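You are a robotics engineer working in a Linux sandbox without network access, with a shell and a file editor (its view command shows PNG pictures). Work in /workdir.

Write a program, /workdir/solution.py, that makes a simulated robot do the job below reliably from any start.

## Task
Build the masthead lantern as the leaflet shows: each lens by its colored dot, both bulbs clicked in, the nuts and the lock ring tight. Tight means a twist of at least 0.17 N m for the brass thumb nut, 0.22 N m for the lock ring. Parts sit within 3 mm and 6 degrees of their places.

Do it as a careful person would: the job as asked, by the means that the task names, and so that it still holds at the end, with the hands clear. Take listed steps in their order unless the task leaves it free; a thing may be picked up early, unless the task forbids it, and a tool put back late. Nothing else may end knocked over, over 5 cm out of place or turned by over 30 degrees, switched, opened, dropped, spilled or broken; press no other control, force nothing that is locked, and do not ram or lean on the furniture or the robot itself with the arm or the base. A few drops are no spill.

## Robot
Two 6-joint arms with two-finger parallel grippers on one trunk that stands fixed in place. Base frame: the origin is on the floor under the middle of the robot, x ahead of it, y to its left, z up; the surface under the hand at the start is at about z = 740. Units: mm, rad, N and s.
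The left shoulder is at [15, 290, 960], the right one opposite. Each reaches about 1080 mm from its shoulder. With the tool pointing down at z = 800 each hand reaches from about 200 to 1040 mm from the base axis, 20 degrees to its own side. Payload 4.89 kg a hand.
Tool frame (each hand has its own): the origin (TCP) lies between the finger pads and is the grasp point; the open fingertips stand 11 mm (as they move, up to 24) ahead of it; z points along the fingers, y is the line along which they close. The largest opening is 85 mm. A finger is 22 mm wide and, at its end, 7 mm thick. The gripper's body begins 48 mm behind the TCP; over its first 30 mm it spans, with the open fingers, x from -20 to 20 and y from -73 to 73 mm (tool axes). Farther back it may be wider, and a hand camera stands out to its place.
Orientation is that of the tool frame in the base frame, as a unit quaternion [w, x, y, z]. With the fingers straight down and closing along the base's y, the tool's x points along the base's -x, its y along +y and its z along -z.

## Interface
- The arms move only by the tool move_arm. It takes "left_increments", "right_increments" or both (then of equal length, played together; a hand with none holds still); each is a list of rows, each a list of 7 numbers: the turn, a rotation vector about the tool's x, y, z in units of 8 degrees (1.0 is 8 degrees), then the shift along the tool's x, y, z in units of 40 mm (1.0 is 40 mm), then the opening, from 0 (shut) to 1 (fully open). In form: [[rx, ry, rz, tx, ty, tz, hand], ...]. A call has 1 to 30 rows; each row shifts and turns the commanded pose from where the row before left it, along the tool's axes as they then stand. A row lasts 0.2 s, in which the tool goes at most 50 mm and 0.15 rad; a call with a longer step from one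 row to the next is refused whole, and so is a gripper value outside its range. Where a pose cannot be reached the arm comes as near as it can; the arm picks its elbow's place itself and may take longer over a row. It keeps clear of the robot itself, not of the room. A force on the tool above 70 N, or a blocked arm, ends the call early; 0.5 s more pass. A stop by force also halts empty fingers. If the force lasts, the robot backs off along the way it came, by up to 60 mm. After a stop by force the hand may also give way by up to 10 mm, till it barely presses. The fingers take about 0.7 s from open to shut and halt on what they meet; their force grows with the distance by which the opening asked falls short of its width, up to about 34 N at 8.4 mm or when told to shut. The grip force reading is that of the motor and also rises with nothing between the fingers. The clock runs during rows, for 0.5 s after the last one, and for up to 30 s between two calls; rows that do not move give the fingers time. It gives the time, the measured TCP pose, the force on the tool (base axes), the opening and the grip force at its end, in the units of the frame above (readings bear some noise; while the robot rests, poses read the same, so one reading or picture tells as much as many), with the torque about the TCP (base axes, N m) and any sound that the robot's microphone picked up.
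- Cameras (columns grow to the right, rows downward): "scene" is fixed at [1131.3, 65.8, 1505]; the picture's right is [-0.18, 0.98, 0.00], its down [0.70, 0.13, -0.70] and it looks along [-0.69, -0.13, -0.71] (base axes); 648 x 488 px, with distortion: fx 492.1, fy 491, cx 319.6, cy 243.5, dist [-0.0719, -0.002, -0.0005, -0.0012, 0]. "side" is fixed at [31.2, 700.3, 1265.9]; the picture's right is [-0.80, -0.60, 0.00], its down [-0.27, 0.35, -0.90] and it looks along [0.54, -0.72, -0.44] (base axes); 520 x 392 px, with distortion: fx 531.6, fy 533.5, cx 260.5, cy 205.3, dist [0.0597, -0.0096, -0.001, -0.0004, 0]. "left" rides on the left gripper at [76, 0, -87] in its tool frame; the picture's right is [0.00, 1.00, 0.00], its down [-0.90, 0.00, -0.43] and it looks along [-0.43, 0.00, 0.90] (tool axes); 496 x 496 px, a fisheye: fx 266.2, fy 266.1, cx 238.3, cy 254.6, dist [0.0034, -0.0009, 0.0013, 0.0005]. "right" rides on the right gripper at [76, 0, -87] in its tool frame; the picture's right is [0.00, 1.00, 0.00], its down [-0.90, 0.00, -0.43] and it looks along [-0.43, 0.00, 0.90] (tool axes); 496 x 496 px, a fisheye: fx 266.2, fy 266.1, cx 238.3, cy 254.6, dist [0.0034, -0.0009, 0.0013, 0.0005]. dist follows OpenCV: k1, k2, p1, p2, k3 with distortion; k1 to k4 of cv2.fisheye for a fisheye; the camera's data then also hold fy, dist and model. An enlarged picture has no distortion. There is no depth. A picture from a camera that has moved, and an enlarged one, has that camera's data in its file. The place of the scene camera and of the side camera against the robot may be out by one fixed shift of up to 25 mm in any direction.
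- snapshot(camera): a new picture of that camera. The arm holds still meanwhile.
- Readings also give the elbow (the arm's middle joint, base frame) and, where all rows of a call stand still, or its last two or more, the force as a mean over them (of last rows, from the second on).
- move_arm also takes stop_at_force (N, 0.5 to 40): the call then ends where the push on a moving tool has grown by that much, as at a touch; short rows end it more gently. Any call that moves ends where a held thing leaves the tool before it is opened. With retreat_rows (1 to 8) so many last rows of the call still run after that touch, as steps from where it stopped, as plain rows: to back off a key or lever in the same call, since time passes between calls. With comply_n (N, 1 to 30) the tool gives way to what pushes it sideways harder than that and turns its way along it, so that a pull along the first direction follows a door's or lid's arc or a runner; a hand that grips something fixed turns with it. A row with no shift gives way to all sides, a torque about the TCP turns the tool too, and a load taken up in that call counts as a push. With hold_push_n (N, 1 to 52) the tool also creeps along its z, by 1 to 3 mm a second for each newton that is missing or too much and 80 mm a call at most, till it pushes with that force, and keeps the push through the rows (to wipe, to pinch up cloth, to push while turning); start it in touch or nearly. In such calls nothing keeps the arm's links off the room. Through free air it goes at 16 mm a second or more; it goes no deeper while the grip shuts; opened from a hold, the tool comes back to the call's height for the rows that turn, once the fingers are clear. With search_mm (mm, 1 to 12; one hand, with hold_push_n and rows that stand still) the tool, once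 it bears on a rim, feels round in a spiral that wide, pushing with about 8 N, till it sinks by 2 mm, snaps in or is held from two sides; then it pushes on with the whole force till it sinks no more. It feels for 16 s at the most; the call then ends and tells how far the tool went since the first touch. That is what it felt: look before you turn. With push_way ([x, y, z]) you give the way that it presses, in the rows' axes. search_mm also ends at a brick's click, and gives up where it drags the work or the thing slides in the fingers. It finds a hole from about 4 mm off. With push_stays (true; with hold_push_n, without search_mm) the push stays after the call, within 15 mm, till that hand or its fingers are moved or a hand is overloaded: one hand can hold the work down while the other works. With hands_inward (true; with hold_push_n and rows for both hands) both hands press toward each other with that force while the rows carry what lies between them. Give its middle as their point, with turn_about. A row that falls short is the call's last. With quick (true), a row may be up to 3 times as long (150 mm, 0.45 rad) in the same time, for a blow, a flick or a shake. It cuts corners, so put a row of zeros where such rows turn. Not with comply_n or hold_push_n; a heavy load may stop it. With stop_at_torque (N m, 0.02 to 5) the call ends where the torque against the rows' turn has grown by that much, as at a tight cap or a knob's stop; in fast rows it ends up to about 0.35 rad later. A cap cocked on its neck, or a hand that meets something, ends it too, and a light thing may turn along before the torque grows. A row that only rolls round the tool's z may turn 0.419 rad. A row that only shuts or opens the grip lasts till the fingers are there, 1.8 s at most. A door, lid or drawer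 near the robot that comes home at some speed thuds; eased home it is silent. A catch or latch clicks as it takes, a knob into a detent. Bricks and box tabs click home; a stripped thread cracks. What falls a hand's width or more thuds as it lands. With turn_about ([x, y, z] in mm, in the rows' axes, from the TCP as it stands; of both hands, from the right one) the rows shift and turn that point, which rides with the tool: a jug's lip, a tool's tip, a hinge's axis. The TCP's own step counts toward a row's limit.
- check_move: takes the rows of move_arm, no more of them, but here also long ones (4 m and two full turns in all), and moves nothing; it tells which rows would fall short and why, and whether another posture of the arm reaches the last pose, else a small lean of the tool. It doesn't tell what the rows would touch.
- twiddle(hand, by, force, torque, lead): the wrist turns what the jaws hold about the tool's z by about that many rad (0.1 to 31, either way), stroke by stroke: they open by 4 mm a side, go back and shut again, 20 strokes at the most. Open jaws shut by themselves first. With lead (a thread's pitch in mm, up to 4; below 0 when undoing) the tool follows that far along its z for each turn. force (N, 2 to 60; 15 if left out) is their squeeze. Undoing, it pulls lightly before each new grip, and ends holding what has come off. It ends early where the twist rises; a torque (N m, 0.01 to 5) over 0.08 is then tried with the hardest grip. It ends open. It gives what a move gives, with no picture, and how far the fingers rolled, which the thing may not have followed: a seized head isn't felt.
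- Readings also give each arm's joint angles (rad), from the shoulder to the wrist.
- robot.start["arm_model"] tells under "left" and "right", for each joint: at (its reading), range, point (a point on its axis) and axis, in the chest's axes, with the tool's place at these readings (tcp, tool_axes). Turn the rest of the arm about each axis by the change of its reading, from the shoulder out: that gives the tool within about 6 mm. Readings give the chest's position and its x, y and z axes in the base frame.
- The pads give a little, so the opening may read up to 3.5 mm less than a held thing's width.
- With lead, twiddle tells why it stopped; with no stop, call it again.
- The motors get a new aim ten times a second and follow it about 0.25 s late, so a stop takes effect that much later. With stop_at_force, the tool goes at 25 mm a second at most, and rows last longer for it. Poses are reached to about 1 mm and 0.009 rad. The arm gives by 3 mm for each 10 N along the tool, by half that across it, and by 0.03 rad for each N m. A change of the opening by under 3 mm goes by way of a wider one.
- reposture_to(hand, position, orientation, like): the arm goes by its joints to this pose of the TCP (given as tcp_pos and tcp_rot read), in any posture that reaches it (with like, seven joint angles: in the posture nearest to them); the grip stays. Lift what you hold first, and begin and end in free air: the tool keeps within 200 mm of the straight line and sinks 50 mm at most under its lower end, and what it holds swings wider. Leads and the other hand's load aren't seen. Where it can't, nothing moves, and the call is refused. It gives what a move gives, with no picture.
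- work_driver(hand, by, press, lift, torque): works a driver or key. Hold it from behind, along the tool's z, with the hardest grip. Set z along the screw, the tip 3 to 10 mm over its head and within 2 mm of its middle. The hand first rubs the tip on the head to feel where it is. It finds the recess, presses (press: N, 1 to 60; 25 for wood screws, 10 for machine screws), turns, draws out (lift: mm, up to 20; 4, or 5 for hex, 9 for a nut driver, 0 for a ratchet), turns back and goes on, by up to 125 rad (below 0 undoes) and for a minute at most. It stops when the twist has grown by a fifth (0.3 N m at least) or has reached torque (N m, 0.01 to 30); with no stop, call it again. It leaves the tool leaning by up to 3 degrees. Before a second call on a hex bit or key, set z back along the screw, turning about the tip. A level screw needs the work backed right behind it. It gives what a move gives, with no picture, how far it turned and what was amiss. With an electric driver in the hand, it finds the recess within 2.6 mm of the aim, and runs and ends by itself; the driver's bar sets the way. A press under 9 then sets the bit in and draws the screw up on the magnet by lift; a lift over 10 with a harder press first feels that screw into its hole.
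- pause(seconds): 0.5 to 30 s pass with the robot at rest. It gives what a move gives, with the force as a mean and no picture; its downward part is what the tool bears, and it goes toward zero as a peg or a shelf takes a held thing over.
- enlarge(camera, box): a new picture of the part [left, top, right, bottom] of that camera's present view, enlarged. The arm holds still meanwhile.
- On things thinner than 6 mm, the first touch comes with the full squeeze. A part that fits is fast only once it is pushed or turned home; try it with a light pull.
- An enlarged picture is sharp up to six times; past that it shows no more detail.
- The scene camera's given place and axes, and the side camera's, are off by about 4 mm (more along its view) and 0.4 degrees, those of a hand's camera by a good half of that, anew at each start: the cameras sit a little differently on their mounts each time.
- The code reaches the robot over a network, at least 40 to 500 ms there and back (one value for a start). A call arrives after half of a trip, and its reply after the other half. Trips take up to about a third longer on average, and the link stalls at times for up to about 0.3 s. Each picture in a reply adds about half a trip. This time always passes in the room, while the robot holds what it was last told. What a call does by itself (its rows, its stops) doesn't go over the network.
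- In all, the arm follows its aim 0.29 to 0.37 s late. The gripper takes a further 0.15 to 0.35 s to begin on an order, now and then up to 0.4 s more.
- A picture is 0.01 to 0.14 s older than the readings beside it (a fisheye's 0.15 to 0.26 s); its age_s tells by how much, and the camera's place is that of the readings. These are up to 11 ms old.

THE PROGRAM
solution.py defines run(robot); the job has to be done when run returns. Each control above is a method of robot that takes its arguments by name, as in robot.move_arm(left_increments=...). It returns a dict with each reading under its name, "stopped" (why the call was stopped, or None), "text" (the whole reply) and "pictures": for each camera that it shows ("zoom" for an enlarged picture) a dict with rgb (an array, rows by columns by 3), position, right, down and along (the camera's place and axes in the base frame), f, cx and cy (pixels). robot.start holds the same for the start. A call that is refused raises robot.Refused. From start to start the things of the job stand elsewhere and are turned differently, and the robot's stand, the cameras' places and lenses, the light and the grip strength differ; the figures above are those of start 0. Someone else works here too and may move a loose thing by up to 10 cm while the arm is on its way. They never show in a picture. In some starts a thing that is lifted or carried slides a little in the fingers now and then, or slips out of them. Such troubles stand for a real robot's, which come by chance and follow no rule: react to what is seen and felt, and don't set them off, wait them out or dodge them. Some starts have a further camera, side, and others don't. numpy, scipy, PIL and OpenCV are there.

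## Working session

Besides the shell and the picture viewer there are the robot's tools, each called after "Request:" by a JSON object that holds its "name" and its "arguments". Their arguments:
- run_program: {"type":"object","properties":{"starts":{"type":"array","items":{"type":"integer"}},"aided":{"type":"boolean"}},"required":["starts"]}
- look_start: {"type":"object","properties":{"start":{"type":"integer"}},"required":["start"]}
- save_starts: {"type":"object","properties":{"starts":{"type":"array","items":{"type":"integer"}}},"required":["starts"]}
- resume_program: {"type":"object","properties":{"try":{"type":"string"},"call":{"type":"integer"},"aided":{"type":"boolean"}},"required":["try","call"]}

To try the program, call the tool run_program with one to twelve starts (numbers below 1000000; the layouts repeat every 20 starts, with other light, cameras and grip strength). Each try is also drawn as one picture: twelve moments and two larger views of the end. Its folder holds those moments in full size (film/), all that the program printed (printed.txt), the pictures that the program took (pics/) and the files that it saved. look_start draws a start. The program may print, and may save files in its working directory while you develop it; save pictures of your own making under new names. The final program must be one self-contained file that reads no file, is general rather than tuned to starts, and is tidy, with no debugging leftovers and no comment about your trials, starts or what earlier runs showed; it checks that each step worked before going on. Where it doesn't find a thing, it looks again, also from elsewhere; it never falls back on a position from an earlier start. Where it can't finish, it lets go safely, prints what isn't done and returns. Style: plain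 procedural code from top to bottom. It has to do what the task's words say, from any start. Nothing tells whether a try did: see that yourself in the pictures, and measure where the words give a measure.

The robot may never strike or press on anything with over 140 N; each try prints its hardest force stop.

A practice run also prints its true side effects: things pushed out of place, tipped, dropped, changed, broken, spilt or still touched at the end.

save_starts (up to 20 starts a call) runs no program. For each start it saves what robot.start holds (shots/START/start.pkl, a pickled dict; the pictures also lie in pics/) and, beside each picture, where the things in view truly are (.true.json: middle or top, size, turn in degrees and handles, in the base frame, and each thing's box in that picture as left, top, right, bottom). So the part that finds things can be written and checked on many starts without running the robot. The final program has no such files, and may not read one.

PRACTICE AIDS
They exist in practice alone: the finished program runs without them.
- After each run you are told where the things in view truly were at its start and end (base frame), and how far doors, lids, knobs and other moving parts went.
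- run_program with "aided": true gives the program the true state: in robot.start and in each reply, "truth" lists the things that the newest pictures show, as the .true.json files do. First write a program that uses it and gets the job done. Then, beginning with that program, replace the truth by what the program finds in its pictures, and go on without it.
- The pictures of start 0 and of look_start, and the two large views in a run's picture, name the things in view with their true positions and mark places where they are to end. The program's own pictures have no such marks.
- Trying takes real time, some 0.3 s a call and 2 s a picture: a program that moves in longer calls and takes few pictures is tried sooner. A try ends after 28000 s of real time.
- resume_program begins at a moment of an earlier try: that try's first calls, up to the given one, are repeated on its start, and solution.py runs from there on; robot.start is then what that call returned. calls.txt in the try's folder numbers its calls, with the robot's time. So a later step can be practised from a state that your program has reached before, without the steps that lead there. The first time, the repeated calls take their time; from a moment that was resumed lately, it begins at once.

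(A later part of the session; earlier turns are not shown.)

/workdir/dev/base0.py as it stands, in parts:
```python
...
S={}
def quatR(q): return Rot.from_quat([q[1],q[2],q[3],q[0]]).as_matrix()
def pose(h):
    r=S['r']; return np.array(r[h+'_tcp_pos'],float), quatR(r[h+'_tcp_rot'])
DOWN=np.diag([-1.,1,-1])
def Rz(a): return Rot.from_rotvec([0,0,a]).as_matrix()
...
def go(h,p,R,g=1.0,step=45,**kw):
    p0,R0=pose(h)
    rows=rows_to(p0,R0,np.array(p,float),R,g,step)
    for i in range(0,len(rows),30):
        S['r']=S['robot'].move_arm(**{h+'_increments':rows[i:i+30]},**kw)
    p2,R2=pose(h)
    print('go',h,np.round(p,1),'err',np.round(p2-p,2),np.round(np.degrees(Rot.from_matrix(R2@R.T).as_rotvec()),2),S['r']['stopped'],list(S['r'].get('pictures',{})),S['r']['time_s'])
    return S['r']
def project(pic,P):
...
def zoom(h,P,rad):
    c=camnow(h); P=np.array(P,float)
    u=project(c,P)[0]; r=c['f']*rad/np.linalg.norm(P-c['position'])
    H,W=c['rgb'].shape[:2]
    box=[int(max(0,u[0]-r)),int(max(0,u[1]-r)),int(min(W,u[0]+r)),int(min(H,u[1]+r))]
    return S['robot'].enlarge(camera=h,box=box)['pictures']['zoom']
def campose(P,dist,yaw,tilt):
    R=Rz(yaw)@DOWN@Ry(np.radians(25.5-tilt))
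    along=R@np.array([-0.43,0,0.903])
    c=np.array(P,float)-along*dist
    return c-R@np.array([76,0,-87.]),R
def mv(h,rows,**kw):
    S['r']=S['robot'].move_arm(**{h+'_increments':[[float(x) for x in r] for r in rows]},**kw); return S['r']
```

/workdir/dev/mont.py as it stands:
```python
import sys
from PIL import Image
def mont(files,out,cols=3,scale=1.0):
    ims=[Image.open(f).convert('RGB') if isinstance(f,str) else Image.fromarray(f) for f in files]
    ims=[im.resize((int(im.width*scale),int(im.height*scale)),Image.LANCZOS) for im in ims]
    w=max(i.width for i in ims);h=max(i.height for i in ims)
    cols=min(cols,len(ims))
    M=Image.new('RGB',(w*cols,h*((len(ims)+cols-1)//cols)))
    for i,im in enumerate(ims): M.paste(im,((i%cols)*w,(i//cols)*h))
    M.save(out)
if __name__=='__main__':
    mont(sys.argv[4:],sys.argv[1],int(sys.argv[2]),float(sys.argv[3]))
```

```bash
cd /workdir; ls -l --time-style=full-iso runs/*/printed.txt; head -16 runs/006*/printed.txt | cut -c1-900
```

```text
-rw-r--r-- 1 agent agent 4173 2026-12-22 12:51:02.604560776 +0000 runs/002_start0/printed.txt
-rw-r--r-- 1 agent agent   75 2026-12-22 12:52:02.169206376 +0000 runs/003_start0/printed.txt
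-rw-r--r-- 1 agent agent 1978 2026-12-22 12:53:55.339215881 +0000 runs/004_start0/printed.txt
-rw-r--r-- 1 agent agent 9327 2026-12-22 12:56:59.539299261 +0000 runs/005_start20/printed.txt
-rw-r--r-- 1 agent agent 3239 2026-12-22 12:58:58.074416056 +0000 runs/006_start20/printed.txt
-rw-r--r-- 1 agent agent 3254 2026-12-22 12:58:48.640577809 +0000 runs/006_start24/printed.txt
-rw-r--r-- 1 agent agent 3254 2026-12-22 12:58:49.320956778 +0000 runs/006_start39/printed.txt
==> runs/006_start20/printed.txt <==
go left [ 500  450 1050] err [ 0.4  0.7 -1.6] [-0.23 -0.11  0.  ] None [] 2.2
go right [517.  50. 910.] err [ 0.4  0.1 -2. ] [0. 0. 0.] None [] 6.2
0 [ 0.4  0.1 -2. ] [0.1 1.  0.4] [0.0, 0.0, 1.0, 0.0] [0. 1. 0.] [ 0.43  0.   -0.9 ] [0.2, 0.1, 960.2]
(0, 1, 0) [ 0.   0.9 -0.5] [ 0.3  1.3 -0.1] [0.0, 0.0, 1.0, 0.0] [0. 1. 0.] [ 0.43  0.   -0.9 ] [0.2, 0.1, 960.2]
(0, -1, 0) [-0.2 -0.2 -0.8] [-0.1  1.4  0.2] [0.0, 0.0, 1.0, 0.0] [0. 1. 0.] [ 0.43  0.   -0.9 ] [0.2, 0.1, 960.2]
(0, -1, 0) [ 0.  -0.9 -0.7] [0.2 1.1 0.3] [0.0, 0.0, 1.0, 0.0] [0. 1. 0.] [ 0.43  0.   -0.9 ] [0.2, 0.1, 960.2]
(0, -1, 0) [-0.4 -2.4 -0.8] [0.2 1.2 0.2] [0.0, 0.0, 1.0, 0.0] [0. 1. 0.] [ 0.43  0.   -0.9 ] [0.2, 0.1, 960.2]
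(0, -5, 0) [-0.2 -7.  -0.8] [0.1 1.2 0.2] [0.0, 0.0, 1.0, 0.0] [0. 1. 0.] [ 0.43  0.   -0.9 ] [0.2, 0.1, 960.2]
(0, 1, 0) [-0.7 -6.  -0.8] [ 0.   1.1 -0.1] [0.0, 0.0, 1.0, 0.0] [0. 1. 0.] [ 0.43 -0.   -0.9 ] [0.2, 0.1, 960.2]
(0, 5, 0) [-0.4 -1.1 -1. ] [0.1 1.  0.2] [0.0, 0.0, 1.0, 0.0] [0. 1. 0.] [ 0.43  0.   -0.9 ] [0.2, 0.1, 960.2]
(5, 0, 0) [-6.1 -1.1 -0.1] [ 0.4  1.4 -0.1] [0.0, 0.0, 1.0, 0.0] [0. 1. 0.] [ 0.43  0.   -0.9 ] [0.1, 0.1, 960.2]
(-5, 0, 0) [-1.  -0.8 -0.4] [0.  1.3 0.4] [0.0, 0.0, 1.0, 0.0] [0. 1. 0.] [ 0.43 -0.   -0.9 ] [0.2, 0.1, 960.2]
(0, 0, -5) [-0.7 -1.6  4.7] [-0.1  1.3  0.4] [0.0, 0.0, 1.0, 0.0] [0. 1. 0.] [ 0.43  0.   -0.9 ] [0.2, 0.1, 960.2]
(0, 0, 5) [-0.9 -1.5 -0.9] [-0.1  1.1  0.6] [0.0, 0.0, 1.0, 0.0] [0. 1. 0.] [ 0.43  0.   -0.9 ] [0.2, 0.1, 960.2]
(0, -30, 0) [ -0.2 -31.6  -1.3] [-0.1   1.37  0.3 ] [0.0, 0.0, 1.0, 0.001] [0. 1. 0.] [ 0.43  0.   -0.9 ] [0.1, 0.0, 960.2]
(0, 30, 0) [-0.1 -0.4 -0.9] [0.   0.93 0.  ] [0.0, 0.0, 1.0, -0.001] [0. 1. 0.] [ 0.43 -0.   -0.9 ] [0.2, 0.2, 960.2]

==> runs/006_start24/printed.txt <==
go left [ 500  450 1050] err [ 0.1 -0.8  1. ] [-0.23  0.    0.  ] None [] 2.1
go right [364.  91. 910.] err [-1.2 -0.4  0. ] [-0.11  0.    0.  ] None [] 5.5
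0 [-1.2 -0.4  0. ] [1.2  0.33 0.3 ] [0.0, 0.0, 1.0, -0.001] [-0.  1. -0.] [ 0.43 -0.   -0.9 ] [0.1, 0.2, 960.1]
(0, 1, 0) [-0.5  0.5 -0.6] [1.2 0.5 0. ] [0.0, 0.0, 1.0, 0.0] [0. 1. 0.] [ 0.43  0.   -0.9 ] [0.1, 0.2, 960.1]
(0, -1, 0) [-0.9 -1.5 -0.6] [1.2 0.7 0.2] [0.0, 0.0, 1.0, 0.0] [0. 1. 0.] [ 0.43  0.   -0.9 ] [0.1, 0.2, 960.1]
(0, -1, 0) [-0.4 -2.2 -0.6] [1.  0.7 0.1] [0.0, 0.0, 1.0, 0.0] [0. 1. 0.] [ 0.43  0.   -0.9 ] [0.1, 0.2, 960.1]
(0, -1, 0) [-0.4 -2.2 -0.6] [1.  0.7 0.1] [0.0, 0.0, 1.0, 0.0] [-0.  1.  0.] [ 0.43  0.   -0.9 ] [0.1, 0.2, 960.1]
(0, -5, 0) [-0.6 -6.9 -0.5] [0.9 0.6 0.1] [0.0, 0.0, 1.0, 0.0] [0. 1. 0.] [ 0.43  0.   -0.9 ] [0.1, 0.2, 960.1]
(0, 1, 0) [-1.1 -6.1 -0.6] [1.  0.7 0.1] [0.0, 0.0, 1.0, 0.0] [-0.  1.  0.] [ 0.43  0.   -0.9 ] [0.1, 0.2, 960.1]
(0, 5, 0) [-0.8 -1.5 -0.7] [1.1 0.8 0.3] [0.0, 0.0, 1.0, 0.0] [ 0.  1. -0.] [ 0.43 -0.   -0.9 ] [0.1, 0.2, 960.1]
(5, 0, 0) [-5.3 -1.2 -0.6] [0.8 0.5 0.2] [0.0, 0.0, 1.0, 0.0] [0. 1. 0.] [ 0.43  0.   -0.9 ] [0.1, 0.2, 960.1]
(-5, 0, 0) [-1.6 -1.6 -1.6] [1.4 0.5 0.4] [0.0, 0.0, 1.0, 0.0] [0. 1. 0.] [ 0.43  0.   -0.9 ] [0.1, 0.2, 960.1]
(0, 0, -5) [-1.2 -1.4  4.1] [1.  0.6 0.4] [0.0, 0.0, 1.0, 0.0] [0. 1. 0.] [ 0.43  0.   -0.9 ] [0.1, 0.2, 960.1]
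(0, 0, 5) [-0.7 -1.4 -0.4] [0.9 0.8 0.2] [0.0, 0.0, 1.0, 0.0] [-0.  1.  0.] [ 0.43  0.   -0.9 ] [0.1, 0.2, 960.1]
(0, -30, 0) [ -1.1 -30.9  -0.9] [1.   0.57 0.1 ] [0.0, 0.0, 1.0, 0.001] [0. 1. 0.] [ 0.43  0.   -0.9 ] [0.1, 0.1, 960.1]
(0, 30, 0) [-1.9 -0.9 -0.4] [ 0.8   0.53 -0.4 ] [0.0, 0.0, 1.0, -0.001] [-0.  1. -0.] [ 0.43 -0.   -0.9 ] [0.1, 0.3, 960.1]

==> runs/006_start39/printed.txt <==
go left [ 500  450 1050] err [-0.9  1.7  0.6] [-0.11  0.    0.  ] None [] 1.1
go right [440. 223. 910.] err [ 2.4  0.6 -1.8] [0. 0. 0.] None [] 4.5
0 [ 2.4  0.6 -1.8] [1.  0.3 0.3] [0.0, 0.0, 1.0, 0.0] [0. 1. 0.] [ 0.43 -0.   -0.9 ] [0.0, 0.0, 959.9]
(0, 1, 0) [ 1.9  1.3 -0.6] [1.  0.4 0.3] [0.0, 0.0, 1.0, 0.0] [ 0.  1. -0.] [ 0.43 -0.   -0.9 ] [0.0, 0.0, 959.9]
(0, -1, 0) [ 1.   0.8 -0.5] [1.1 0.5 0.4] [0.0, 0.0, 1.0, 0.0] [ 0.  1. -0.] [ 0.43 -0.   -0.9 ] [0.0, 0.0, 959.9]
(0, -1, 0) [ 0.7 -0.4 -0.4] [0.8 0.3 0.2] [0.0, 0.0, 1.0, 0.0] [0. 1. 0.] [ 0.43 -0.   -0.9 ] [0.0, 0.0, 959.9]
(0, -1, 0) [-0.3 -0.9 -0.3] [0.9 0.6 0.2] [0.0, 0.0, 1.0, 0.0] [ 0.  1. -0.] [ 0.43 -0.   -0.9 ] [0.0, 0.0, 959.9]
(0, -5, 0) [ 0.  -6.5  0.7] [ 1.   0.3 -0.1] [0.0, 0.0, 1.0, 0.0] [ 0.  1. -0.] [ 0.43 -0.   -0.9 ] [0.0, 0.0, 959.9]
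(0, 1, 0) [-0.5 -5.3  0.8] [0.8 0.5 0. ] [0.0, 0.0, 1.0, 0.0] [ 0.  1. -0.] [ 0.43 -0.   -0.9 ] [0.0, 0.0, 959.9]
(0, 5, 0) [-0.5 -0.9  0.4] [1.1 0.5 0.3] [0.0, 0.0, 1.0, 0.0] [ 0.  1. -0.] [ 0.43 -0.   -0.9 ] [0.0, 0.0, 959.9]
(5, 0, 0) [-5.2 -0.7  0.1] [ 0.9 -0.1  0.1] [0.0, 0.0, 1.0, 0.0] [ 0.  1. -0.] [ 0.43 -0.   -0.9 ] [0.0, 0.0, 959.9]
(-5, 0, 0) [ 0. -1.  1.] [1.1 0.8 0.1] [0.0, 0.0, 1.0, 0.0] [ 0.  1. -0.] [ 0.43 -0.   -0.9 ] [0.0, 0.0, 959.9]
(0, 0, -5) [ 0.3 -0.7  5.1] [0.7 0.3 0.4] [0.0, 0.0, 1.0, 0.0] [ 0.  1. -0.] [ 0.43 -0.   -0.9 ] [0.0, 0.0, 959.9]
(0, 0, 5) [ 0.2 -0.7 -0.2] [1.  0.7 0.2] [0.0, 0.0, 1.0, 0.0] [ 0.  1. -0.] [ 0.43 -0.   -0.9 ] [0.0, 0.0, 959.9]
(0, -30, 0) [  1.2 -30.5   0.2] [0.8  0.57 0.3 ] [0.0, 0.0, 1.0, 0.001] [0. 1. 0.] [ 0.43  0.   -0.9 ] [0.1, 0.0, 959.9]
(0, 30, 0) [ 1.8 -0.6 -1.4] [0.9  0.63 0.1 ] [0.0, 0.0, 1.0, -0.001] [ 0.  1. -0.] [ 0.43 -0.   -0.9 ] [0.0, 0.1, 959.9]
```

```bash
cd /workdir && cat > dev/ba2.py <<'E'
import sys; sys.path.insert(0,'dev')
from base0 import *
from scipy.optimize import least_squares
np.set_printoptions(precision=2,suppress=True,linewidth=200)
for s in (20,24):
    V=pickle.load(open(f'runs/006_start{s}/views.pkl','rb'))
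    z0=V[0][1]; g0=cv2.cvtColor(z0['rgb'],cv2.COLOR_RGB2GRAY).astype(np.float32)
    C0=np.stack([z0['right'],z0['down'],z0['along']],1)
    B=np.array({20:[544,50],24:[391,91]}[s])
    xx,yy=np.mgrid[-70:70:0.5,-70:70:0.5]; m=(np.hypot(xx,yy)<70)&(np.hypot(xx,yy)>20)
    P=np.stack([xx[m]+B[0],yy[m]+B[1],np.full(m.sum(),760.)],1)
    from scipy.ndimage import map_coordinates,gaussian_filter
    def samp(z,g,t):
        C=np.stack([z['right'],z['down'],z['along']],1)
        q=(P-t)@C0; u=q[:,:2]/q[:,2:]*z['f']+[z['cx'],z['cy']]
        return map_coordinates(g,[u[:,1],u[:,0]],order=1)
    ref=samp(z0,gaussian_filter(g0,1.5),z0['position'])
    for h,z,(p,R),j in V:
        g=gaussian_filter(cv2.cvtColor(z['rgb'],cv2.COLOR_RGB2GRAY).astype(np.float64),1.5)
        r=least_squares(lambda x:samp(z,g,z['position']+x[:3])*(1+x[3])-ref,np.zeros(4),diff_step=None,loss='soft_l1',f_scale=3)
        C=np.stack([z['right'],z['down'],z['along']],1)
        print('tcp',p-V[0][2][0],'cam',z['position']-z0['position'],'img',z['position']+r.x[:3]-z0['position'],'rot mrad',Rot.from_matrix(C@C0.T).as_rotvec()*1000)
E
python3 dev/ba2.py
```

```text
tcp [0. 0. 0.] cam [0. 0. 0.] img [-0.  0.  0.] rot mrad [ 0.  0. -0.]
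tcp [-0.4  0.8  1.5] cam [-0.2  1.1  1. ] img [-0.49  1.    1.17] rot mrad [-0.1  -0.09  0.03]
tcp [-0.6 -0.3  1.2] cam [-0.8  0.1  1. ] img [-0.88 -0.29  1.03] rot mrad [ 0.21  0.13 -0.  ]
tcp [-0.4 -1.   1.3] cam [-0.3 -0.9  1.2] img [-0.39 -1.14  0.88] rot mrad [0.14 0.22 0.09]
tcp [-0.8 -2.5  1.2] cam [-0.7 -2.3  1. ] img [-0.82 -2.49  0.94] rot mrad [0.33 0.22 0.14]
tcp [-0.6 -7.1  1.2] cam [-0.6 -6.9  1. ] img [-0.63 -7.08  0.91] rot mrad [-0.05 -0.22  0.05]
tcp [-1.1 -6.1  1.2] cam [-1.2 -6.   0.7] img [-1.25 -6.25  0.76] rot mrad [-0.14  0.31 -0.07]
tcp [-0.8 -1.2  1. ] cam [-0.8 -1.2  0.8] img [-0.9  -1.18  0.87] rot mrad [-0.09  0.13  0.19]
tcp [-6.5 -1.2  1.9] cam [-6.2 -0.8  1.4] img [-6.68 -1.04  1.72] rot mrad [-0.03 -0.18  0.12]
tcp [-1.4 -0.9  1.6] cam [-1.5 -0.6  1.6] img [-1.54 -0.95  1.28] rot mrad [-0.14  0.31 -0.02]
tcp [-1.1 -1.7  6.7] cam [-1.3 -1.4  6.7] img [-1.27 -1.63  6.38] rot mrad [-0.07 -0.18 -0.07]
tcp [-1.3 -1.6  1.1] cam [-1.5 -1.5  1.3] img [-1.28 -1.68  1.09] rot mrad [0.12 0.31 0.03]
tcp [ -0.6 -31.7   0.7] cam [ -0.8 -31.5   0.6] img [ -0.79 -31.49   0.32] rot mrad [ 0.64 -0.09 -0.01]
tcp [-0.5 -0.5  1.1] cam [-0.6 -0.4  0.7] img [-0.68 -0.72  0.61] rot mrad [-0.4   0.13  0.17]
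tcp [0. 0. 0.] cam [0. 0. 0.] img [ 0. -0. -0.] rot mrad [ 0. -0. -0.]
tcp [ 0.7  0.9 -0.6] cam [ 0.7  0.9 -0.9] img [ 0.97  1.4  -0.86] rot mrad [ 0.92 -0.   -0.05]
tcp [ 0.3 -1.1 -0.6] cam [ 0.3 -0.9 -0.7] img [ 0.3  -0.36 -0.7 ] rot mrad [ 1.11 -0.13 -0.27]
tcp [ 0.8 -1.8 -0.6] cam [ 0.6 -1.6 -0.8] img [ 0.77 -1.31 -0.62] rot mrad [ 0.99 -0.13  0.01]
tcp [ 0.8 -1.8 -0.6] cam [ 0.6 -1.6 -0.8] img [ 0.74 -1.31 -0.65] rot mrad [ 0.88 -0.13  0.09]
tcp [ 0.6 -6.5 -0.5] cam [ 0.3 -6.4 -0.7] img [ 0.53 -5.87 -0.51] rot mrad [ 1.28 -0.31 -0.08]
tcp [ 0.1 -5.7 -0.6] cam [-0.1 -5.5 -0.8] img [ 0.15 -5.29 -0.64] rot mrad [ 0.9  -0.22  0.2 ]
tcp [ 0.4 -1.1 -0.7] cam [ 0.3 -0.8 -0.7] img [ 0.36 -0.78 -0.65] rot mrad [ 0.28 -0.   -0.1 ]
tcp [-4.1 -0.8 -0.6] cam [-4.5 -0.8 -0.7] img [-4.01 -0.33 -0.6 ] rot mrad [ 0.87 -0.45 -0.34]
tcp [-0.4 -1.2 -1.6] cam [-0.2 -1.2 -1.5] img [-0.42 -0.7  -1.44] rot mrad [ 0.99  0.09 -0.2 ]
tcp [ 0.  -1.   4.1] cam [-0.2 -0.9  4.2] img [ 0.09 -0.5   4.2 ] rot mrad [ 1.27 -0.4  -0.51]
tcp [ 0.5 -1.  -0.4] cam [ 0.2 -0.7 -0.5] img [ 0.46 -0.57 -0.45] rot mrad [0.83 0.22 0.02]
tcp [  0.1 -30.5  -0.9] cam [ -0.1 -30.6  -1.1] img [  0.14 -28.89  -0.6 ] rot mrad [ 2.72 -0.58 -0.19]
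tcp [-0.7 -0.5 -0.4] cam [-1.1 -0.3 -1.1] img [-0.95 -0.75 -0.66] rot mrad [-0.8   0.18  0.08]
```

```bash
cd /workdir && python3 - <<'E'
import sys; sys.path.insert(0,'dev')
from base0 import *
np.set_printoptions(precision=2,suppress=True,linewidth=200)
a=np.radians(25.5)
N=np.array([[0,1,0],[-np.cos(a),0,-np.sin(a)],[-np.sin(a),0,np.cos(a)]]).T
for s in range(8):
    d=pickle.load(open(f'shots/{s}/start.pkl','rb'))
    o=[]
    for h in('left','right'):
        z=d['pictures'][h];p=np.array(d[h+'_tcp_pos']);R=quatR(d[h+'_tcp_rot']);C=np.stack([z['right'],z['down'],z['along']],1)
        m=d['arm_model'][h]
        o+=[z['position']-p-R@[76,0,-87],Rot.from_matrix(C@N.T@R.T).as_rotvec()*1000,np.array(m['tcp'])+[0,0,960]-p]
    print(s,*o)
def fk(m,q):
    R=np.eye(3);t=np.zeros(3)
    for i in range(7):
        ax=np.array(m['axis'][i])
        if not ax.any(): continue
        Ri=Rot.from_rotvec(ax/np.linalg.norm(ax)*(q[i]-m['at'][i])).as_matrix();pt=np.array(m['point'][i])
        t=t+R@(pt-Ri@pt);R=R@Ri
    return R@m['tcp']+t+[0,0,960],R@np.array(m['tool_axes']).T
d=pickle.load(open(f'shots/0/start.pkl','rb'))
V=pickle.load(open('runs/005_start20/views.pkl','rb'))
for h,z,(p,R),j in V:
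    C=np.stack([z['right'],z['down'],z['along']],1)
    pf,Rf=fk(d['arm_model'][h],j)
    print(h,z['position']-p-C@N.T@[76,0,-87],Rot.from_matrix(C@N.T@R.T).as_rotvec()*1000,'fk',pf-p,Rot.from_matrix(Rf@R.T).as_rotvec()*1000,j)
E
```

```text
0 [ 0.1   0.45 -0.4 ] [1.11 0.02 0.73] [ 0.2 -0.2 -0.1] [0.13 0.93 0.25] [ 1.01 -0.11  1.63] [ 0.  -0.1  0.1]
1 [-0.2  0.6 -0.4] [-0.32 -0.39 -0.97] [ 0.   0.  -0.1] [-0.1  0.9  0. ] [-0.22 -0.34 -1.11] [-0.3 -0.2 -0.1]
2 [-0.3 -0.4 -0.2] [ 0.71 -0.21  0.32] [0.  0.1 0.1] [-0.9 -0.5  0.3] [ 0.9  -0.03  0.42] [-0.1  0.   0. ]
3 [ 0.3  -0.65 -0.2 ] [-0.91 -0.88 -0.53] [ 0.1 -0.2  0. ] [-0.1 -0.8  0.4] [-0.77 -0.88  1.31] [-0.2  0.   0. ]
4 [-0.4 -0.2 -0.1] [-0.05 -0.65  2.1 ] [ 0.1 -0.1  0. ] [-0.73 -0.2   0.25] [1.52 0.59 0.34] [-0.2 -0.2  0. ]
5 [ 0.7 -0.8 -0.3] [1.77 0.78 0.24] [0.1 0.  0.1] [ 0.3 -1.4  0.2] [ 1.58  0.78 -0.01] [ 0.  -0.1  0. ]
6 [ 0.3  0.8 -0.1] [-0.19  0.78 -0.25] [-0.2  0.  -0.1] [1.3 0.9 0.1] [-0.22  0.69 -0.52] [-0.1  0.1  0. ]
7 [ 0.4 -0.6 -0.5] [-0.84 -1.19 -1.2 ] [ 0.1 -0.1 -0.2] [ 0.  -1.   0.1] [-0.7  -1.46 -1.36] [ 0.1 -0.1  0. ]
left [-0.29  0.92 -0.7 ] [ 1.26  2.1  -0.95] fk [-0.39 -0.07  0.3 ] [0.8  0.74 1.45] [0.353, 0.623, 0.0, 1.306, 1.511, 1.422, 0.325]
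left [-0.3   0.84 -0.33] [ 2.22 -0.26 -3.12] fk [ 0.35 -0.19  0.18] [-0.14 -3.07 -0.92] [0.447, 0.337, 0.0, 1.798, 2.135, 1.564, 0.45]
left [-0.31  0.68 -0.25] [-0.03  1.17 -1.93] fk [0.41 0.27 0.48] [-2.02 -1.11  2.  ] [0.572, 0.134, 0.0, 2.047, 2.395, 1.712, 0.559]
left [-0.49  0.61 -0.56] [ 1.55  0.58 -1.87] fk [-0.16  0.23  0.51] [ 0.6  -0.31  0.03] [0.405, 0.333, 0.0, 1.806, 2.143, 1.571, -0.644]
left [-0.69  0.87 -0.32] [ 1.75  1.36 -2.03] fk [ 0.33  0.57 -0.15] [0.95 0.88 1.44] [0.386, 0.379, 0.0, 1.74, 2.115, 1.571, -1.707]
left [-0.76  1.05 -0.63] [ 1.01  0.23 -1.73] fk [0.67 0.59 0.31] [ 0.03 -1.72  0.45] [0.651, 0.443, 0.0, 1.637, 2.025, 2.009, -1.433]
left [-0.58  0.29 -0.47] [ 0.53  0.4  -3.71] fk [-0.36 -1.13  0.5 ] [-1.78 -1.87 -2.39] [0.4, 0.384, 0.0, 1.384, 1.517, 1.473, 0.389]
left [-0.38  0.95 -0.52] [-0.33  0.28 -1.96] fk [ 0.28 -0.44  0.58] [-2.1  -2.01 -0.7 ] [0.475, 0.391, 0.0, 1.721, 2.117, 1.566, 1.517]
left [-0.51  0.96 -0.11] [ 0.6  -1.02 -3.4 ] fk [ 0.23 -0.04 -0.37] [-0.22 -1.18 -0.03] [0.456, 0.433, 0.0, 1.658, 2.094, 1.569, 2.553]
left [-0.71  1.18 -0.51] [ 1.75  1.56 -0.93] fk [-0.2  -0.3   0.04] [ 0.15 -0.99 -0.41] [0.316, 0.229, 0.0, 2.016, 2.517, 1.335, 2.442]
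right [0.28 0.32 0.34] [ 4.49  2.24 -1.88] fk [-0.33  0.24  0.53] [ 0.04 -2.11 -0.43] [0.48, 0.771, 0.0, 1.061, 1.433, 1.377, 0.443]
right [-0.26  1.73  0.18] [ 0.16  0.98 -2.39] fk [ 0.23 -0.51  0.1 ] [-0.67 -0.69 -0.16] [0.586, 0.471, 0.0, 1.592, 2.066, 1.564, 0.586]
right [-0.16  1.22 -0.11] [-0.05  2.91 -1.3 ] fk [ 0.2  -0.05  0.59] [ 0.62 -2.04 -0.3 ] [0.726, 0.3, 0.0, 1.826, 2.32, 1.737, 0.71]
right [-0.32  1.04 -0.01] [ 0.73  0.13 -1.09] fk [ 0.06 -0.36 -0.78] [-1.73  0.47 -0.94] [0.614, 0.538, 0.0, 1.496, 2.03, 1.571, 1.662]
right [-0.47  1.35  0.12] [ 1.93 -0.2  -3.84] fk [ 0.09  0.42 -0.18] [ 0.82  0.26 -0.07] [0.59, 0.578, 0.0, 1.426, 2.004, 1.574, 2.686]
right [-0.76  1.22 -0.31] [ 1.49  3.73 -3.27] fk [0.12 0.2  0.55] [ 1.35 -0.04 -1.25] [0.456, 0.328, 0.0, 1.944, 2.656, 1.332, 2.597]
right [-0.28  1.37 -0.05] [ 0.08  2.11 -2.53] fk [-0.67  0.59  0.83] [1.02 0.75 0.78] [0.529, 0.532, 0.0, 1.169, 1.464, 1.429, 0.511]
right [-0.24  1.37  0.39] [ 1.44  0.68 -0.43] fk [ 0.67 -0.03  0.51] [-0.27 -0.07 -0.13] [0.55, 0.469, 0.0, 1.6, 2.065, 1.569, -0.499]
right [-0.56  1.12  0.44] [ 0.72 -0.92 -3.17] fk [-0.08 -0.38 -0.33] [ 0.57 -0.79 -1.  ] [0.527, 0.506, 0.0, 1.545, 2.051, 1.569, -1.571]
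right [-0.53  1.6  -0.19] [-1.64 -1.65 -2.69] fk [ 0.09 -0.3  -0.65] [-0.35 -0.04 -1.01] [0.723, 0.576, 0.0, 1.393, 1.899, 1.922, -1.358]
```

```bash
cd /workdir && cat dev/base0.py > solution.py; cat >> solution.py <<'E'
import sys
def run(robot):
    S['robot']=robot; S['r']=robot.start
    sys.stdout=open('log.txt','w')
    np.set_printoptions(precision=2,suppress=True,linewidth=200)
    h='left'
    go(h,[550,250,950],DOWN)
    def series(tag,seq,**kw):
        P=[];c=np.zeros(3);Q=[]
        for d,n in seq:
            mv(h,[[0,0,0,*(np.array(d)/40/n),1]]*n+[[0,0,0,0,0,0,1]]*2,**kw); c+=DOWN@d
            p,R=pose(h);P.append(p-c-[550,250,950]);Q.append(Rot.from_matrix(R@DOWN.T).as_rotvec()*1000)
        P=np.array(P);print(tag,'mean',P.mean(0),'sd',P.std(0),'rot',np.std(Q,0));print(P.T)
    series('z2',[((0,0,2),1),((0,0,-2),1)]*12)
    series('z2 force',[((0,0,2),1),((0,0,-2),1)]*12,stop_at_force=5)
    series('z10x1',[((0,0,10),1),((0,0,-10),1)]*12)
    series('z10x10',[((0,0,10),10),((0,0,-10),10)]*8)
    series('z45',[((0,0,45),1),((0,0,-45),1)]*12)
    series('z.5',[((0,0,.5),1)]*12+[((0,0,-.5),1)]*12)
    for i in range(5):
        r=mv(h,[[0,0,0,0,0,0,1]]*2,hold_push_n=3); print(pose(h)[0],r['stopped'],r['time_s'])
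    print(r['text'])
    sys.stdout.flush()
E
```

```text
(no output)
```

Request:
{"name": "run_program", "arguments": {"starts": [39]}}

```text
start 39: the program ran to its end; ended at 213 s after 142 calls; force stops 0; side effects: none; picture: runs/007_start39/film.png
truly, at the start (base frame, mm): lantern base middle [467.0, 223.0, 779.0], turned 122.0 degrees; light screen middle [494.0, -174.0, 764.0], turned 75.0 degrees; light screen middle [478.0, 123.0, 744.0], turned -174.0 degrees; light screen middle [264.0, -6.0, 764.0], turned -79.0 degrees; red lens middle [384.0, 402.0, 764.0], turned 102.0 degrees; green lens middle [372.0, 526.0, 764.0], turned -162.0 degrees; white lens middle [318.0, 285.0, 764.0], turned 15.0 degrees; lantern deck middle [499.0, 602.0, 763.0], turned 106.0 degrees; seal ring middle [579.0, 79.0, 744.0], turned 2.0 degrees; lens dome middle [547.0, -28.0, 760.0], turned -156.0 degrees; wide bulb middle [556.0, -119.0, 758.0], turned -20.0 degrees; slim bulb middle [289.0, -106.0, 759.0], turned 33.0 degrees; brass thumb nut middle [308.0, 108.0, 748.0], turned 65.0 degrees; brass thumb nut middle [345.0, 59.0, 748.0], turned 58.0 degrees; brass thumb nut middle [327.0, -22.0, 748.0], turned -1.0 degrees; lock ring middle [661.0, -85.0, 752.0], turned 23.0 degrees
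truly, at the end (base frame, mm): lantern base middle [467.0, 223.0, 779.0], turned 122.0 degrees; light screen middle [494.0, -174.0, 764.0], turned 75.0 degrees; light screen middle [478.0, 123.0, 744.0], turned -174.0 degrees; light screen middle [264.0, -6.0, 764.0], turned -79.0 degrees; red lens middle [384.0, 402.0, 764.0], turned 102.0 degrees; green lens middle [372.0, 526.0, 764.0], turned -162.0 degrees; white lens middle [318.0, 285.0, 764.0], turned 15.0 degrees; lantern deck middle [499.0, 602.0, 763.0], turned 106.0 degrees; seal ring middle [579.0, 79.0, 744.0], turned 2.0 degrees; lens dome middle [547.0, -28.0, 760.0], turned -156.0 degrees; wide bulb middle [556.0, -119.0, 758.0], turned -20.0 degrees; slim bulb middle [289.0, -106.0, 759.0], turned 33.0 degrees; brass thumb nut middle [308.0, 108.0, 748.0], turned 65.0 degrees; brass thumb nut middle [345.0, 59.0, 748.0], turned 58.0 degrees; brass thumb nut middle [327.0, -22.0, 748.0], turned -1.0 degrees; lock ring middle [661.0, -85.0, 752.0], turned 23.0 degrees
```

```bash
cd /workdir; cat runs/007*/log.txt | grep -v right_
```

```text
go left [550 250 950] err [-3.  2.  0.] [0.23 0.11 0.  ] None [] 1.5
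z2 mean [-0.33  0.19  0.36] sd [1.17 0.47 0.44] rot [0. 0. 0.]
[[-2.7 -2.8 -1.3 -1.6 -1.6 -1.1 -1.5 -1.5 -0.6 -0.7  0.1  0.1  0.1  0.2  0.2 -0.1  1.2  1.1  1.3  1.   0.8  0.5  0.4  0.5]
 [ 0.9  1.   0.6  0.5  0.5 -0.5  0.7  0.5  0.  -0.2  0.2  0.3  0.4  0.2 -0.5  0.4 -0.3 -0.2 -1.  -0.2 -0.1  0.5  0.5  0.4]
 [ 0.7  0.6  0.7  0.9  0.8  0.8  0.8  0.7  0.   1.   0.1  0.2  0.1 -0.7  0.1  0.3  0.2  0.2  0.5 -0.4  0.6  0.3 -0.5  0.6]]
z2 force mean [0.31 0.06 0.02] sd [0.39 0.49 0.42] rot [0. 0. 0.]
[[ 0.3 -0.6  0.9  0.8  0.9  0.2  0.7  0.4  0.3  0.3  0.7  0.3  0.2 -0.1  0.3  0.3  0.3  0.3  0.8  0.8 -0.2 -0.1 -0.2 -0.2]
 [ 0.5 -0.1 -0.4 -0.5 -0.6  0.4 -0.5  0.5  0.5  0.4 -0.7  0.3  0.2  0.3 -0.5 -0.5 -0.5 -0.5  0.7  1.   0.4  0.3  0.3  0.4]
 [-0.2 -0.2 -0.4 -0.4 -0.3 -0.4 -0.4 -0.3 -0.4  0.2  0.1  0.2  0.5  0.5 -0.4  0.   0.9 -0.2  0.9  0.6 -0.3  0.1 -0.2  0.5]]
z10x1 mean [0.25 0.32 0.45] sd [0.6  1.08 0.74] rot [0. 0. 0.]
[[ 0.1 -0.1  0.2  0.1 -0.4  0.2  0.3  0.3  1.8  0.5  0.5 -0.4 -0.1  0.5  0.6  0.7  0.7 -0.3 -0.3  0.9  0.   1.5 -0.8 -0.6]
 [ 0.3 -0.6  0.7 -1.3  0.   1.4  1.   1.2  2.9  2.4  1.7  0.4  1.2  0.5  0.7  0.  -0.1 -0.5 -0.6  0.  -0.7 -1.1 -1.1 -0.8]
 [-0.3 -0.3 -0.5 -0.7  0.2 -0.4  0.2 -0.6  1.2  0.7  0.2 -0.5  0.7  0.9  0.4  1.5  0.8  0.3  1.   1.3  0.8  1.6  1.9  0.4]]
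z10x10 mean [-0.04  0.06  0.15] sd [0.46 0.61 0.52] rot [0. 0. 0.]
[[-0.9 -0.1  0.5 -0.1  0.3 -0.1  0.4  0.  -0.7  0.1  0.7  0.3 -0.3 -0.5  0.4 -0.7]
 [-0.4  1.1  0.2  0.  -0.1 -0.1 -0.8  1.3 -0.7  0.3  0.   0.3  0.8  0.1 -1.   0. ]
 [ 0.3 -0.3  0.6 -0.2  0.5  0.  -0.4 -0.4  0.2 -0.5  0.2 -0.7  0.7  0.6  1.3  0.5]]
z45 mean [-0.16  0.32 -0.35] sd [1.82 1.86 1.5 ] rot [0. 0. 0.]
[[ 0.5  2.4  0.5  0.1  0.1 -0.8 -0.1  1.3  1.5  0.5  0.3  0.3  0.1  0.6  2.2  1.9  2.  -2.  -4.1 -3.2 -2.9 -3.9 -1.3  0.2]
 [ 2.7  2.4  1.2 -1.   0.9  0.4  0.3 -0.9 -1.4 -1.7 -2.4 -0.7  1.4 -0.5 -2.4 -1.4 -1.5 -0.4  0.6 -0.1  2.1  1.4  4.8  3.8]
 [ 1.2 -0.2 -0.4 -1.  -1.6 -1.9 -2.2 -0.6 -1.8  0.1  1.9  2.   0.6  0.3  0.4  0.2 -2.9 -2.1  0.1  1.3  2.4 -0.3 -0.6 -3.3]]
z.5 mean [-0.3   0.35 -0.55] sd [0.47 0.8  0.61] rot [0. 0. 0.]
[[ 1.1  0.   0.  -0.5 -0.5 -0.5  0.2  0.2 -0.5 -0.5 -0.6 -0.6 -0.6 -0.6 -0.2 -0.3 -0.3 -1.1 -1.1 -0.7  0.3 -0.3  0.   0. ]
 [ 2.   1.8  1.8  0.2  0.3  0.2  1.6  1.6  0.   0.   0.2  0.2  0.2  0.2  0.2  0.2  0.2 -0.2 -0.2 -1.2 -0.4  0.4 -0.5 -0.5]
 [-2.3 -1.8 -1.3 -0.8 -0.3  0.2 -0.4  0.1 -0.4  0.1 -0.5  0.  -0.5 -1.  -0.2  0.2 -0.4  0.1 -0.4 -0.2 -0.6 -0.8 -0.7 -1.2]]
[550.1 249.3 946.9] None 208.5
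[550.2 249.3 945.1] None 209.6
[550.1 249.5 942.8] None 210.7
[550.4 249.2 940.8] None 211.8
[550.3 249.1 938.7] None 212.9
time_s: 212.9
left_tcp_pos: [550.3, 249.1, 938.7]
left_tcp_rot: [0.0, 0.0, 1.0, 0.0]
left_ft_force: [-0.1, 1.5, 0.2]
left_mean force: [0.27, 0.29, 0.18]
left_moment: [0.03, -0.01, 0.0]
left_width: 85.4
left_grip_force: 0.1
left_joint angles: [0.073, 0.152, 0.0, 1.953, 2.105, 1.571, 0.073]
left_elbow: [124.3, 407.1, 1381.7]
left joints allow a turn about the tool's z of: [3.142, -2.967]
chest position: [0.0, 0.0, 959.9]
chest axes: [[1.0, 0.0, 0.0], [0.0, 1.0, 0.0], [0.0, 0.0, 1.0]]
```

```bash
cd /workdir && cat dev/base0.py > solution.py; cat >> solution.py <<'E'
import sys
def run(robot):
    S['robot']=robot; S['r']=robot.start
    sys.stdout=open('log.txt','w')
    T={}
    for t in robot.start['truth']: T.setdefault(t['name'],[]).append(t)
    out={}
    def at(h,P,d,yaw,tilt):
        p,R=campose(P,d,np.radians(yaw),tilt)
        go(h,p,R); mv(h,[[0,0,0,0,0,0,1]]*2)
    B=np.array([544,50,761.]); a=np.radians(-157)
    def bp(r,ang,z=0): return B+[r*np.cos(a+np.radians(ang)),r*np.sin(a+np.radians(ang)),z]
    h='left'
    for k,(d,yaw,tilt) in enumerate([(200,0,0),(330,0,0),(220,100,50),(220,-100,50),(250,-20,65),(200,150,25)]):
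        at(h,B+[0,0,20],d,yaw,tilt)
        out[f'base{k}']=zoom(h,B+[0,0,20],88)
        if k in(0,2):
            out[f'basec{k}']=zoom(h,B,25)
            out[f'bases{k}']=zoom(h,bp(55,-90,20),40)
    D=np.array(T['lantern deck'][0]['centre'])
    at(h,D,220,0,0); out['deck0']=zoom(h,D,78)
    at(h,D,280,-30,72); out['deck1']=zoom(h,D,78); out['deck2']=zoom(h,D,35)
    go(h,[500,400,1000],DOWN)
    for g in (1,0.6,0.3,0.15,0):
        mv(h,[[0,0,0,0,0,0,g]]*3); print(g,S['r']['left_width'],S['r']['left_grip_force'])
        out[f'grip{g}']=zoom(h,pose(h)[0],60); out[f'grip{g}']['tcp']=pose(h)
    pickle.dump(out,open('views.pkl','wb'))
    sys.stdout.flush()
E
```

```text
(no output)
```

Request:
{"name": "run_program", "arguments": {"starts": [20], "aided": true}}

```text
start 20: the program ran to its end; ended at 58 s after 40 calls; force stops 0; side effects: none; picture: runs/008_start20/film.png
truly, at the start (base frame, mm): lantern base middle [544.0, 50.0, 779.0], turned -157.0 degrees; light screen middle [541.0, -196.0, 778.0], turned 93.0 degrees; light screen middle [453.0, -112.0, 764.0], turned 86.0 degrees; light screen middle [633.0, -398.0, 764.0], turned -27.0 degrees; red lens middle [519.0, 232.0, 764.0], turned -40.0 degrees; green lens middle [475.0, 331.0, 764.0], turned -30.0 degrees; white lens middle [400.0, 220.0, 764.0], turned -145.0 degrees; lantern deck middle [667.0, 307.0, 763.0], turned -122.0 degrees; seal ring middle [679.0, -121.0, 744.0], turned -118.0 degrees; lens dome middle [626.0, -223.0, 760.0], turned -101.0 degrees; wide bulb middle [481.0, -278.0, 758.0], turned -8.0 degrees; slim bulb middle [385.0, -392.0, 759.0], turned 91.0 degrees; brass thumb nut middle [367.0, -98.0, 748.0], turned 107.0 degrees;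 brass thumb nut middle [404.0, -150.0, 748.0], turned -15.0 degrees; brass thumb nut middle [422.0, -305.0, 748.0], turned 76.0 degrees; lock ring middle [635.0, -316.0, 752.0], turned -149.0 degrees
truly, at the end (base frame, mm): lantern base middle [544.0, 50.0, 779.0], turned -157.0 degrees; light screen middle [541.0, -196.0, 778.0], turned 93.0 degrees; light screen middle [453.0, -112.0, 764.0], turned 86.0 degrees; light screen middle [633.0, -398.0, 764.0], turned -27.0 degrees; red lens middle [519.0, 232.0, 764.0], turned -40.0 degrees; green lens middle [475.0, 331.0, 764.0], turned -30.0 degrees; white lens middle [400.0, 220.0, 764.0], turned -145.0 degrees; lantern deck middle [667.0, 307.0, 763.0], turned -122.0 degrees; seal ring middle [679.0, -121.0, 744.0], turned -118.0 degrees; lens dome middle [626.0, -223.0, 760.0], turned -101.0 degrees; wide bulb middle [481.0, -278.0, 758.0], turned -8.0 degrees; slim bulb middle [385.0, -392.0, 759.0], turned 91.0 degrees; brass thumb nut middle [367.0, -98.0, 748.0], turned 107.0 degrees; brass thumb nut middle [404.0, -150.0, 748.0], turned -15.0 degrees; brass thumb nut middle [422.0, -305.0, 748.0], turned 76.0 degrees; lock ring middle [635.0, -316.0, 752.0], turned -149.0 degrees
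```

```bash
cd /workdir; cat runs/008*/log.txt; python3 dev/mont.py tmp/m.png 6 0.65 runs/008*/pics/*zoom.png
```

```text
go left [575.3  50.  869.8] err [ 0.43  0.4  -2.19] [-0.05  0.04 -0.22] None [] 2.0
go left [575.4  50.  999.8] err [-1.05 -2.5   2.09] [ 0.11 -0.21 -0.03] None [] 6.0
go left [555.  -12.3 874.9] err [0.42 0.37 1.41] [ 0.01 -0.13  0.18] None [] 11.6
go left [555.  112.3 874.9] err [  1.42 -85.67   1.21] [  -0.31   -0.28 -111.75] None [] 16.5
go left [438.2  88.5 868. ] err [-1.63  0.1  -0.53] [-0.   -0.13  0.19] None [] 23.4
go left [552.   45.4 874.7] err [ 0.15  0.09 -0.48] [ 0.11  0.35 -0.27] None [] 30.5
go left [698.3 307.  871.8] err [-1.08  0.4  -1.59] [-0.31  0.04  0.19] None [] 37.0
go left [536.4 382.4 845. ] err [-0.45  1.37  2.25] [ 0.19  0.01 -0.06] None [] 41.7
go left [ 500  400 1000] err [ 1.6 -1.9 -0.6] [ 0.   -0.34  0.23] None [] 46.1
1 85.1 0.1
0.6 51.5 0.0
0.3 25.0 0.0
0.15 12.1 0.1
0 0.0 21.3
```

View /workdir/tmp/m.png

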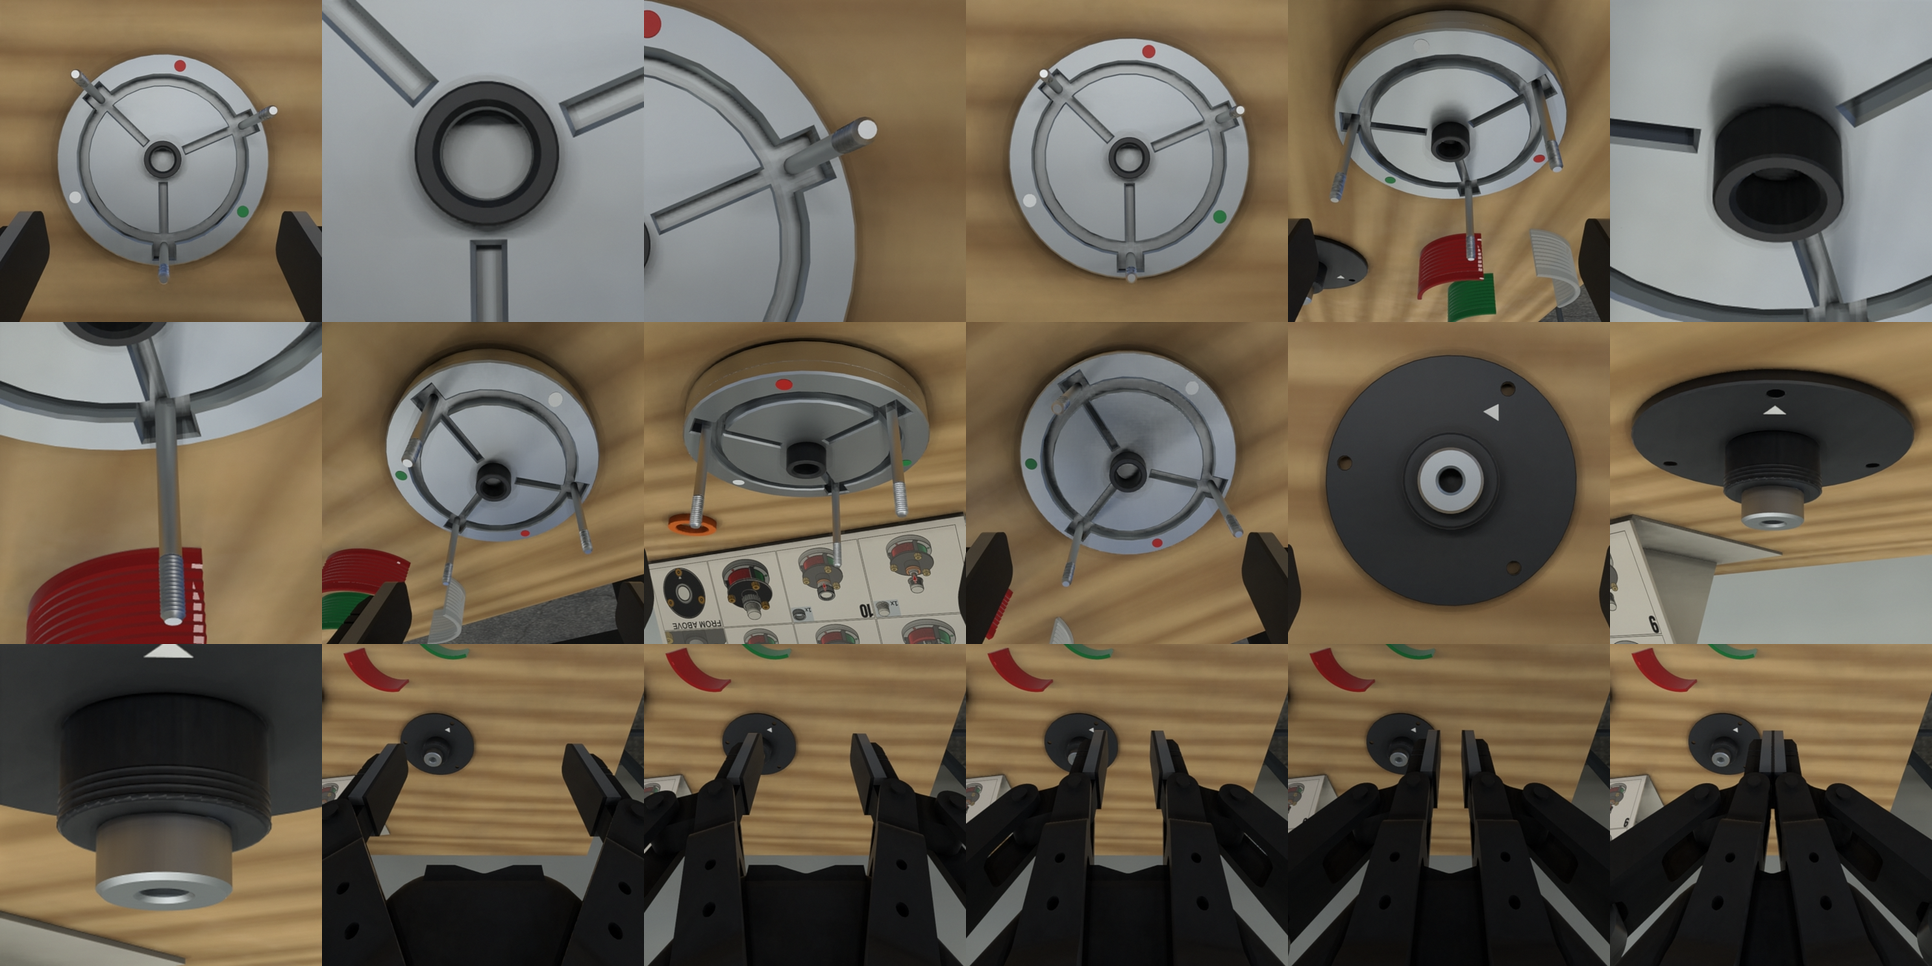

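```bash
cd /workdir && cat > dev/meas.py <<'E'
import sys; sys.path.insert(0,'dev')
from base0 import *
from scipy.optimize import least_squares
from scipy.ndimage import map_coordinates,gaussian_filter
from PIL import Image
np.set_printoptions(precision=2,suppress=True,linewidth=200)
E=lambda v:Rot.from_rotvec(np.radians(v)).as_matrix()
V1=pickle.load(open('runs/005_start20/views.pkl','rb'))
V2=pickle.load(open('runs/008_start20/views.pkl','rb'))
Z=[v[1] for v in V1 if v[0]=='left']+[V2[f'base{k}'] for k in (0,1,2,3,5)]
def cal(z,x):
    C=np.stack([z['right'],z['down'],z['along']],1);c=dict(z)
    c['position']=z['position']+C@x[:3];C=C@E(x[3:6]);c['right'],c['down'],c['along']=C.T;return c
def dot(z,P,k):
    u=project(z,P)[0]
    f=z['rgb'].astype(np.float32)
    s=(f[...,0]-f[...,1]) if k==0 else (f[...,1]-f[...,0])
    yy,xx=np.mgrid[:496,:496]; rad=z['f']*6/np.linalg.norm(P-z['position'])
    for it in range(4):
        m=np.hypot(xx-u[0],yy-u[1])<rad
        w=np.clip((s/s[m].max()-0.3)/0.4,0,1)*m
        u=np.array([(w*xx).sum(),(w*yy).sum()])/w.sum()
    return u
a=np.radians(25.5);N=np.array([[0,1,0],[-np.cos(a),0,-np.sin(a)],[-np.sin(a),0,np.cos(a)]]).T
x0=np.r_[N.T@[-3.97,.38,5.67],0,0,0,479.9,63.07,761.23,578.33,104.77,761.28]
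U=[np.array([dot(cal(z,x0),x0[6+3*k:9+3*k],k) for k in(0,1)]) for z in Z]
s=least_squares(lambda x:np.concatenate([(project(cal(z,x),x[6:].reshape(2,3))-u).ravel()*240/z['f'] for z,u in zip(Z,U)]),x0)
X=s.x
if __name__=='__main__':
    print(X,N@X[:3],s.fun.std(),np.linalg.norm(X[6:9]-X[9:]))
    d=X[9:11]-X[6:8];L=np.linalg.norm(d);n=np.array([-d[1],d[0]])/L
    ctr=(X[9:11]+X[6:8])/2-n*L/2/np.tan(np.radians(56.25)); print(ctr,np.degrees(np.arctan2(n[1],n[0])),L/2/np.sin(np.radians(56.25)))
    def ortho(z,c,yaw,h,x0,x1,y0,y1,res):
        xx,yy=np.meshgrid(np.arange(x0,x1,res),np.arange(y1,y0,-res))
        P=np.stack([xx,yy,0*xx],-1).reshape(-1,3)@Rz(yaw).T+[*c,h]
        u=project(cal(z,X),P).reshape(*xx.shape,2).astype(np.float32)
        im=cv2.remap(z['rgb'],u[...,0],u[...,1],cv2.INTER_CUBIC)
        for x in np.arange(np.ceil(x0/5)*5,x1,5):
            for y in np.arange(np.ceil(y0/5)*5,y1,5):
                cv2.circle(im,(int(round((x-x0)/res)),int(round((y1-y)/res))),2 if (x%10==0 and y%10==0) else 1,(0,255,255) if x*y else (255,0,0),-1)
        return im
    yaw=np.arctan2(n[1],n[0])
    A=ortho(V2['base1'],ctr,yaw,761,-80,80,-80,80,0.16)
    B=ortho(V2['bases0'],ctr,yaw,761,0,80,-20,20,0.08)
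    C=ortho(V2['basec0'],ctr,yaw,775,-40,40,-20,20,0.08)
    Image.fromarray(np.hstack([A,np.vstack([B,C])])).save('tmp/m.png')
E
python3 dev/meas.py
```

```text
[  0.27   1.28   6.06   0.07   0.05   0.06 479.69  63.05 761.03 578.5  105.01 760.93] [-3.76  0.27  4.92] 0.11512496483968815 107.34779727915041
[543.11  51.02] 113.00450962111948 64.55302127650546
```

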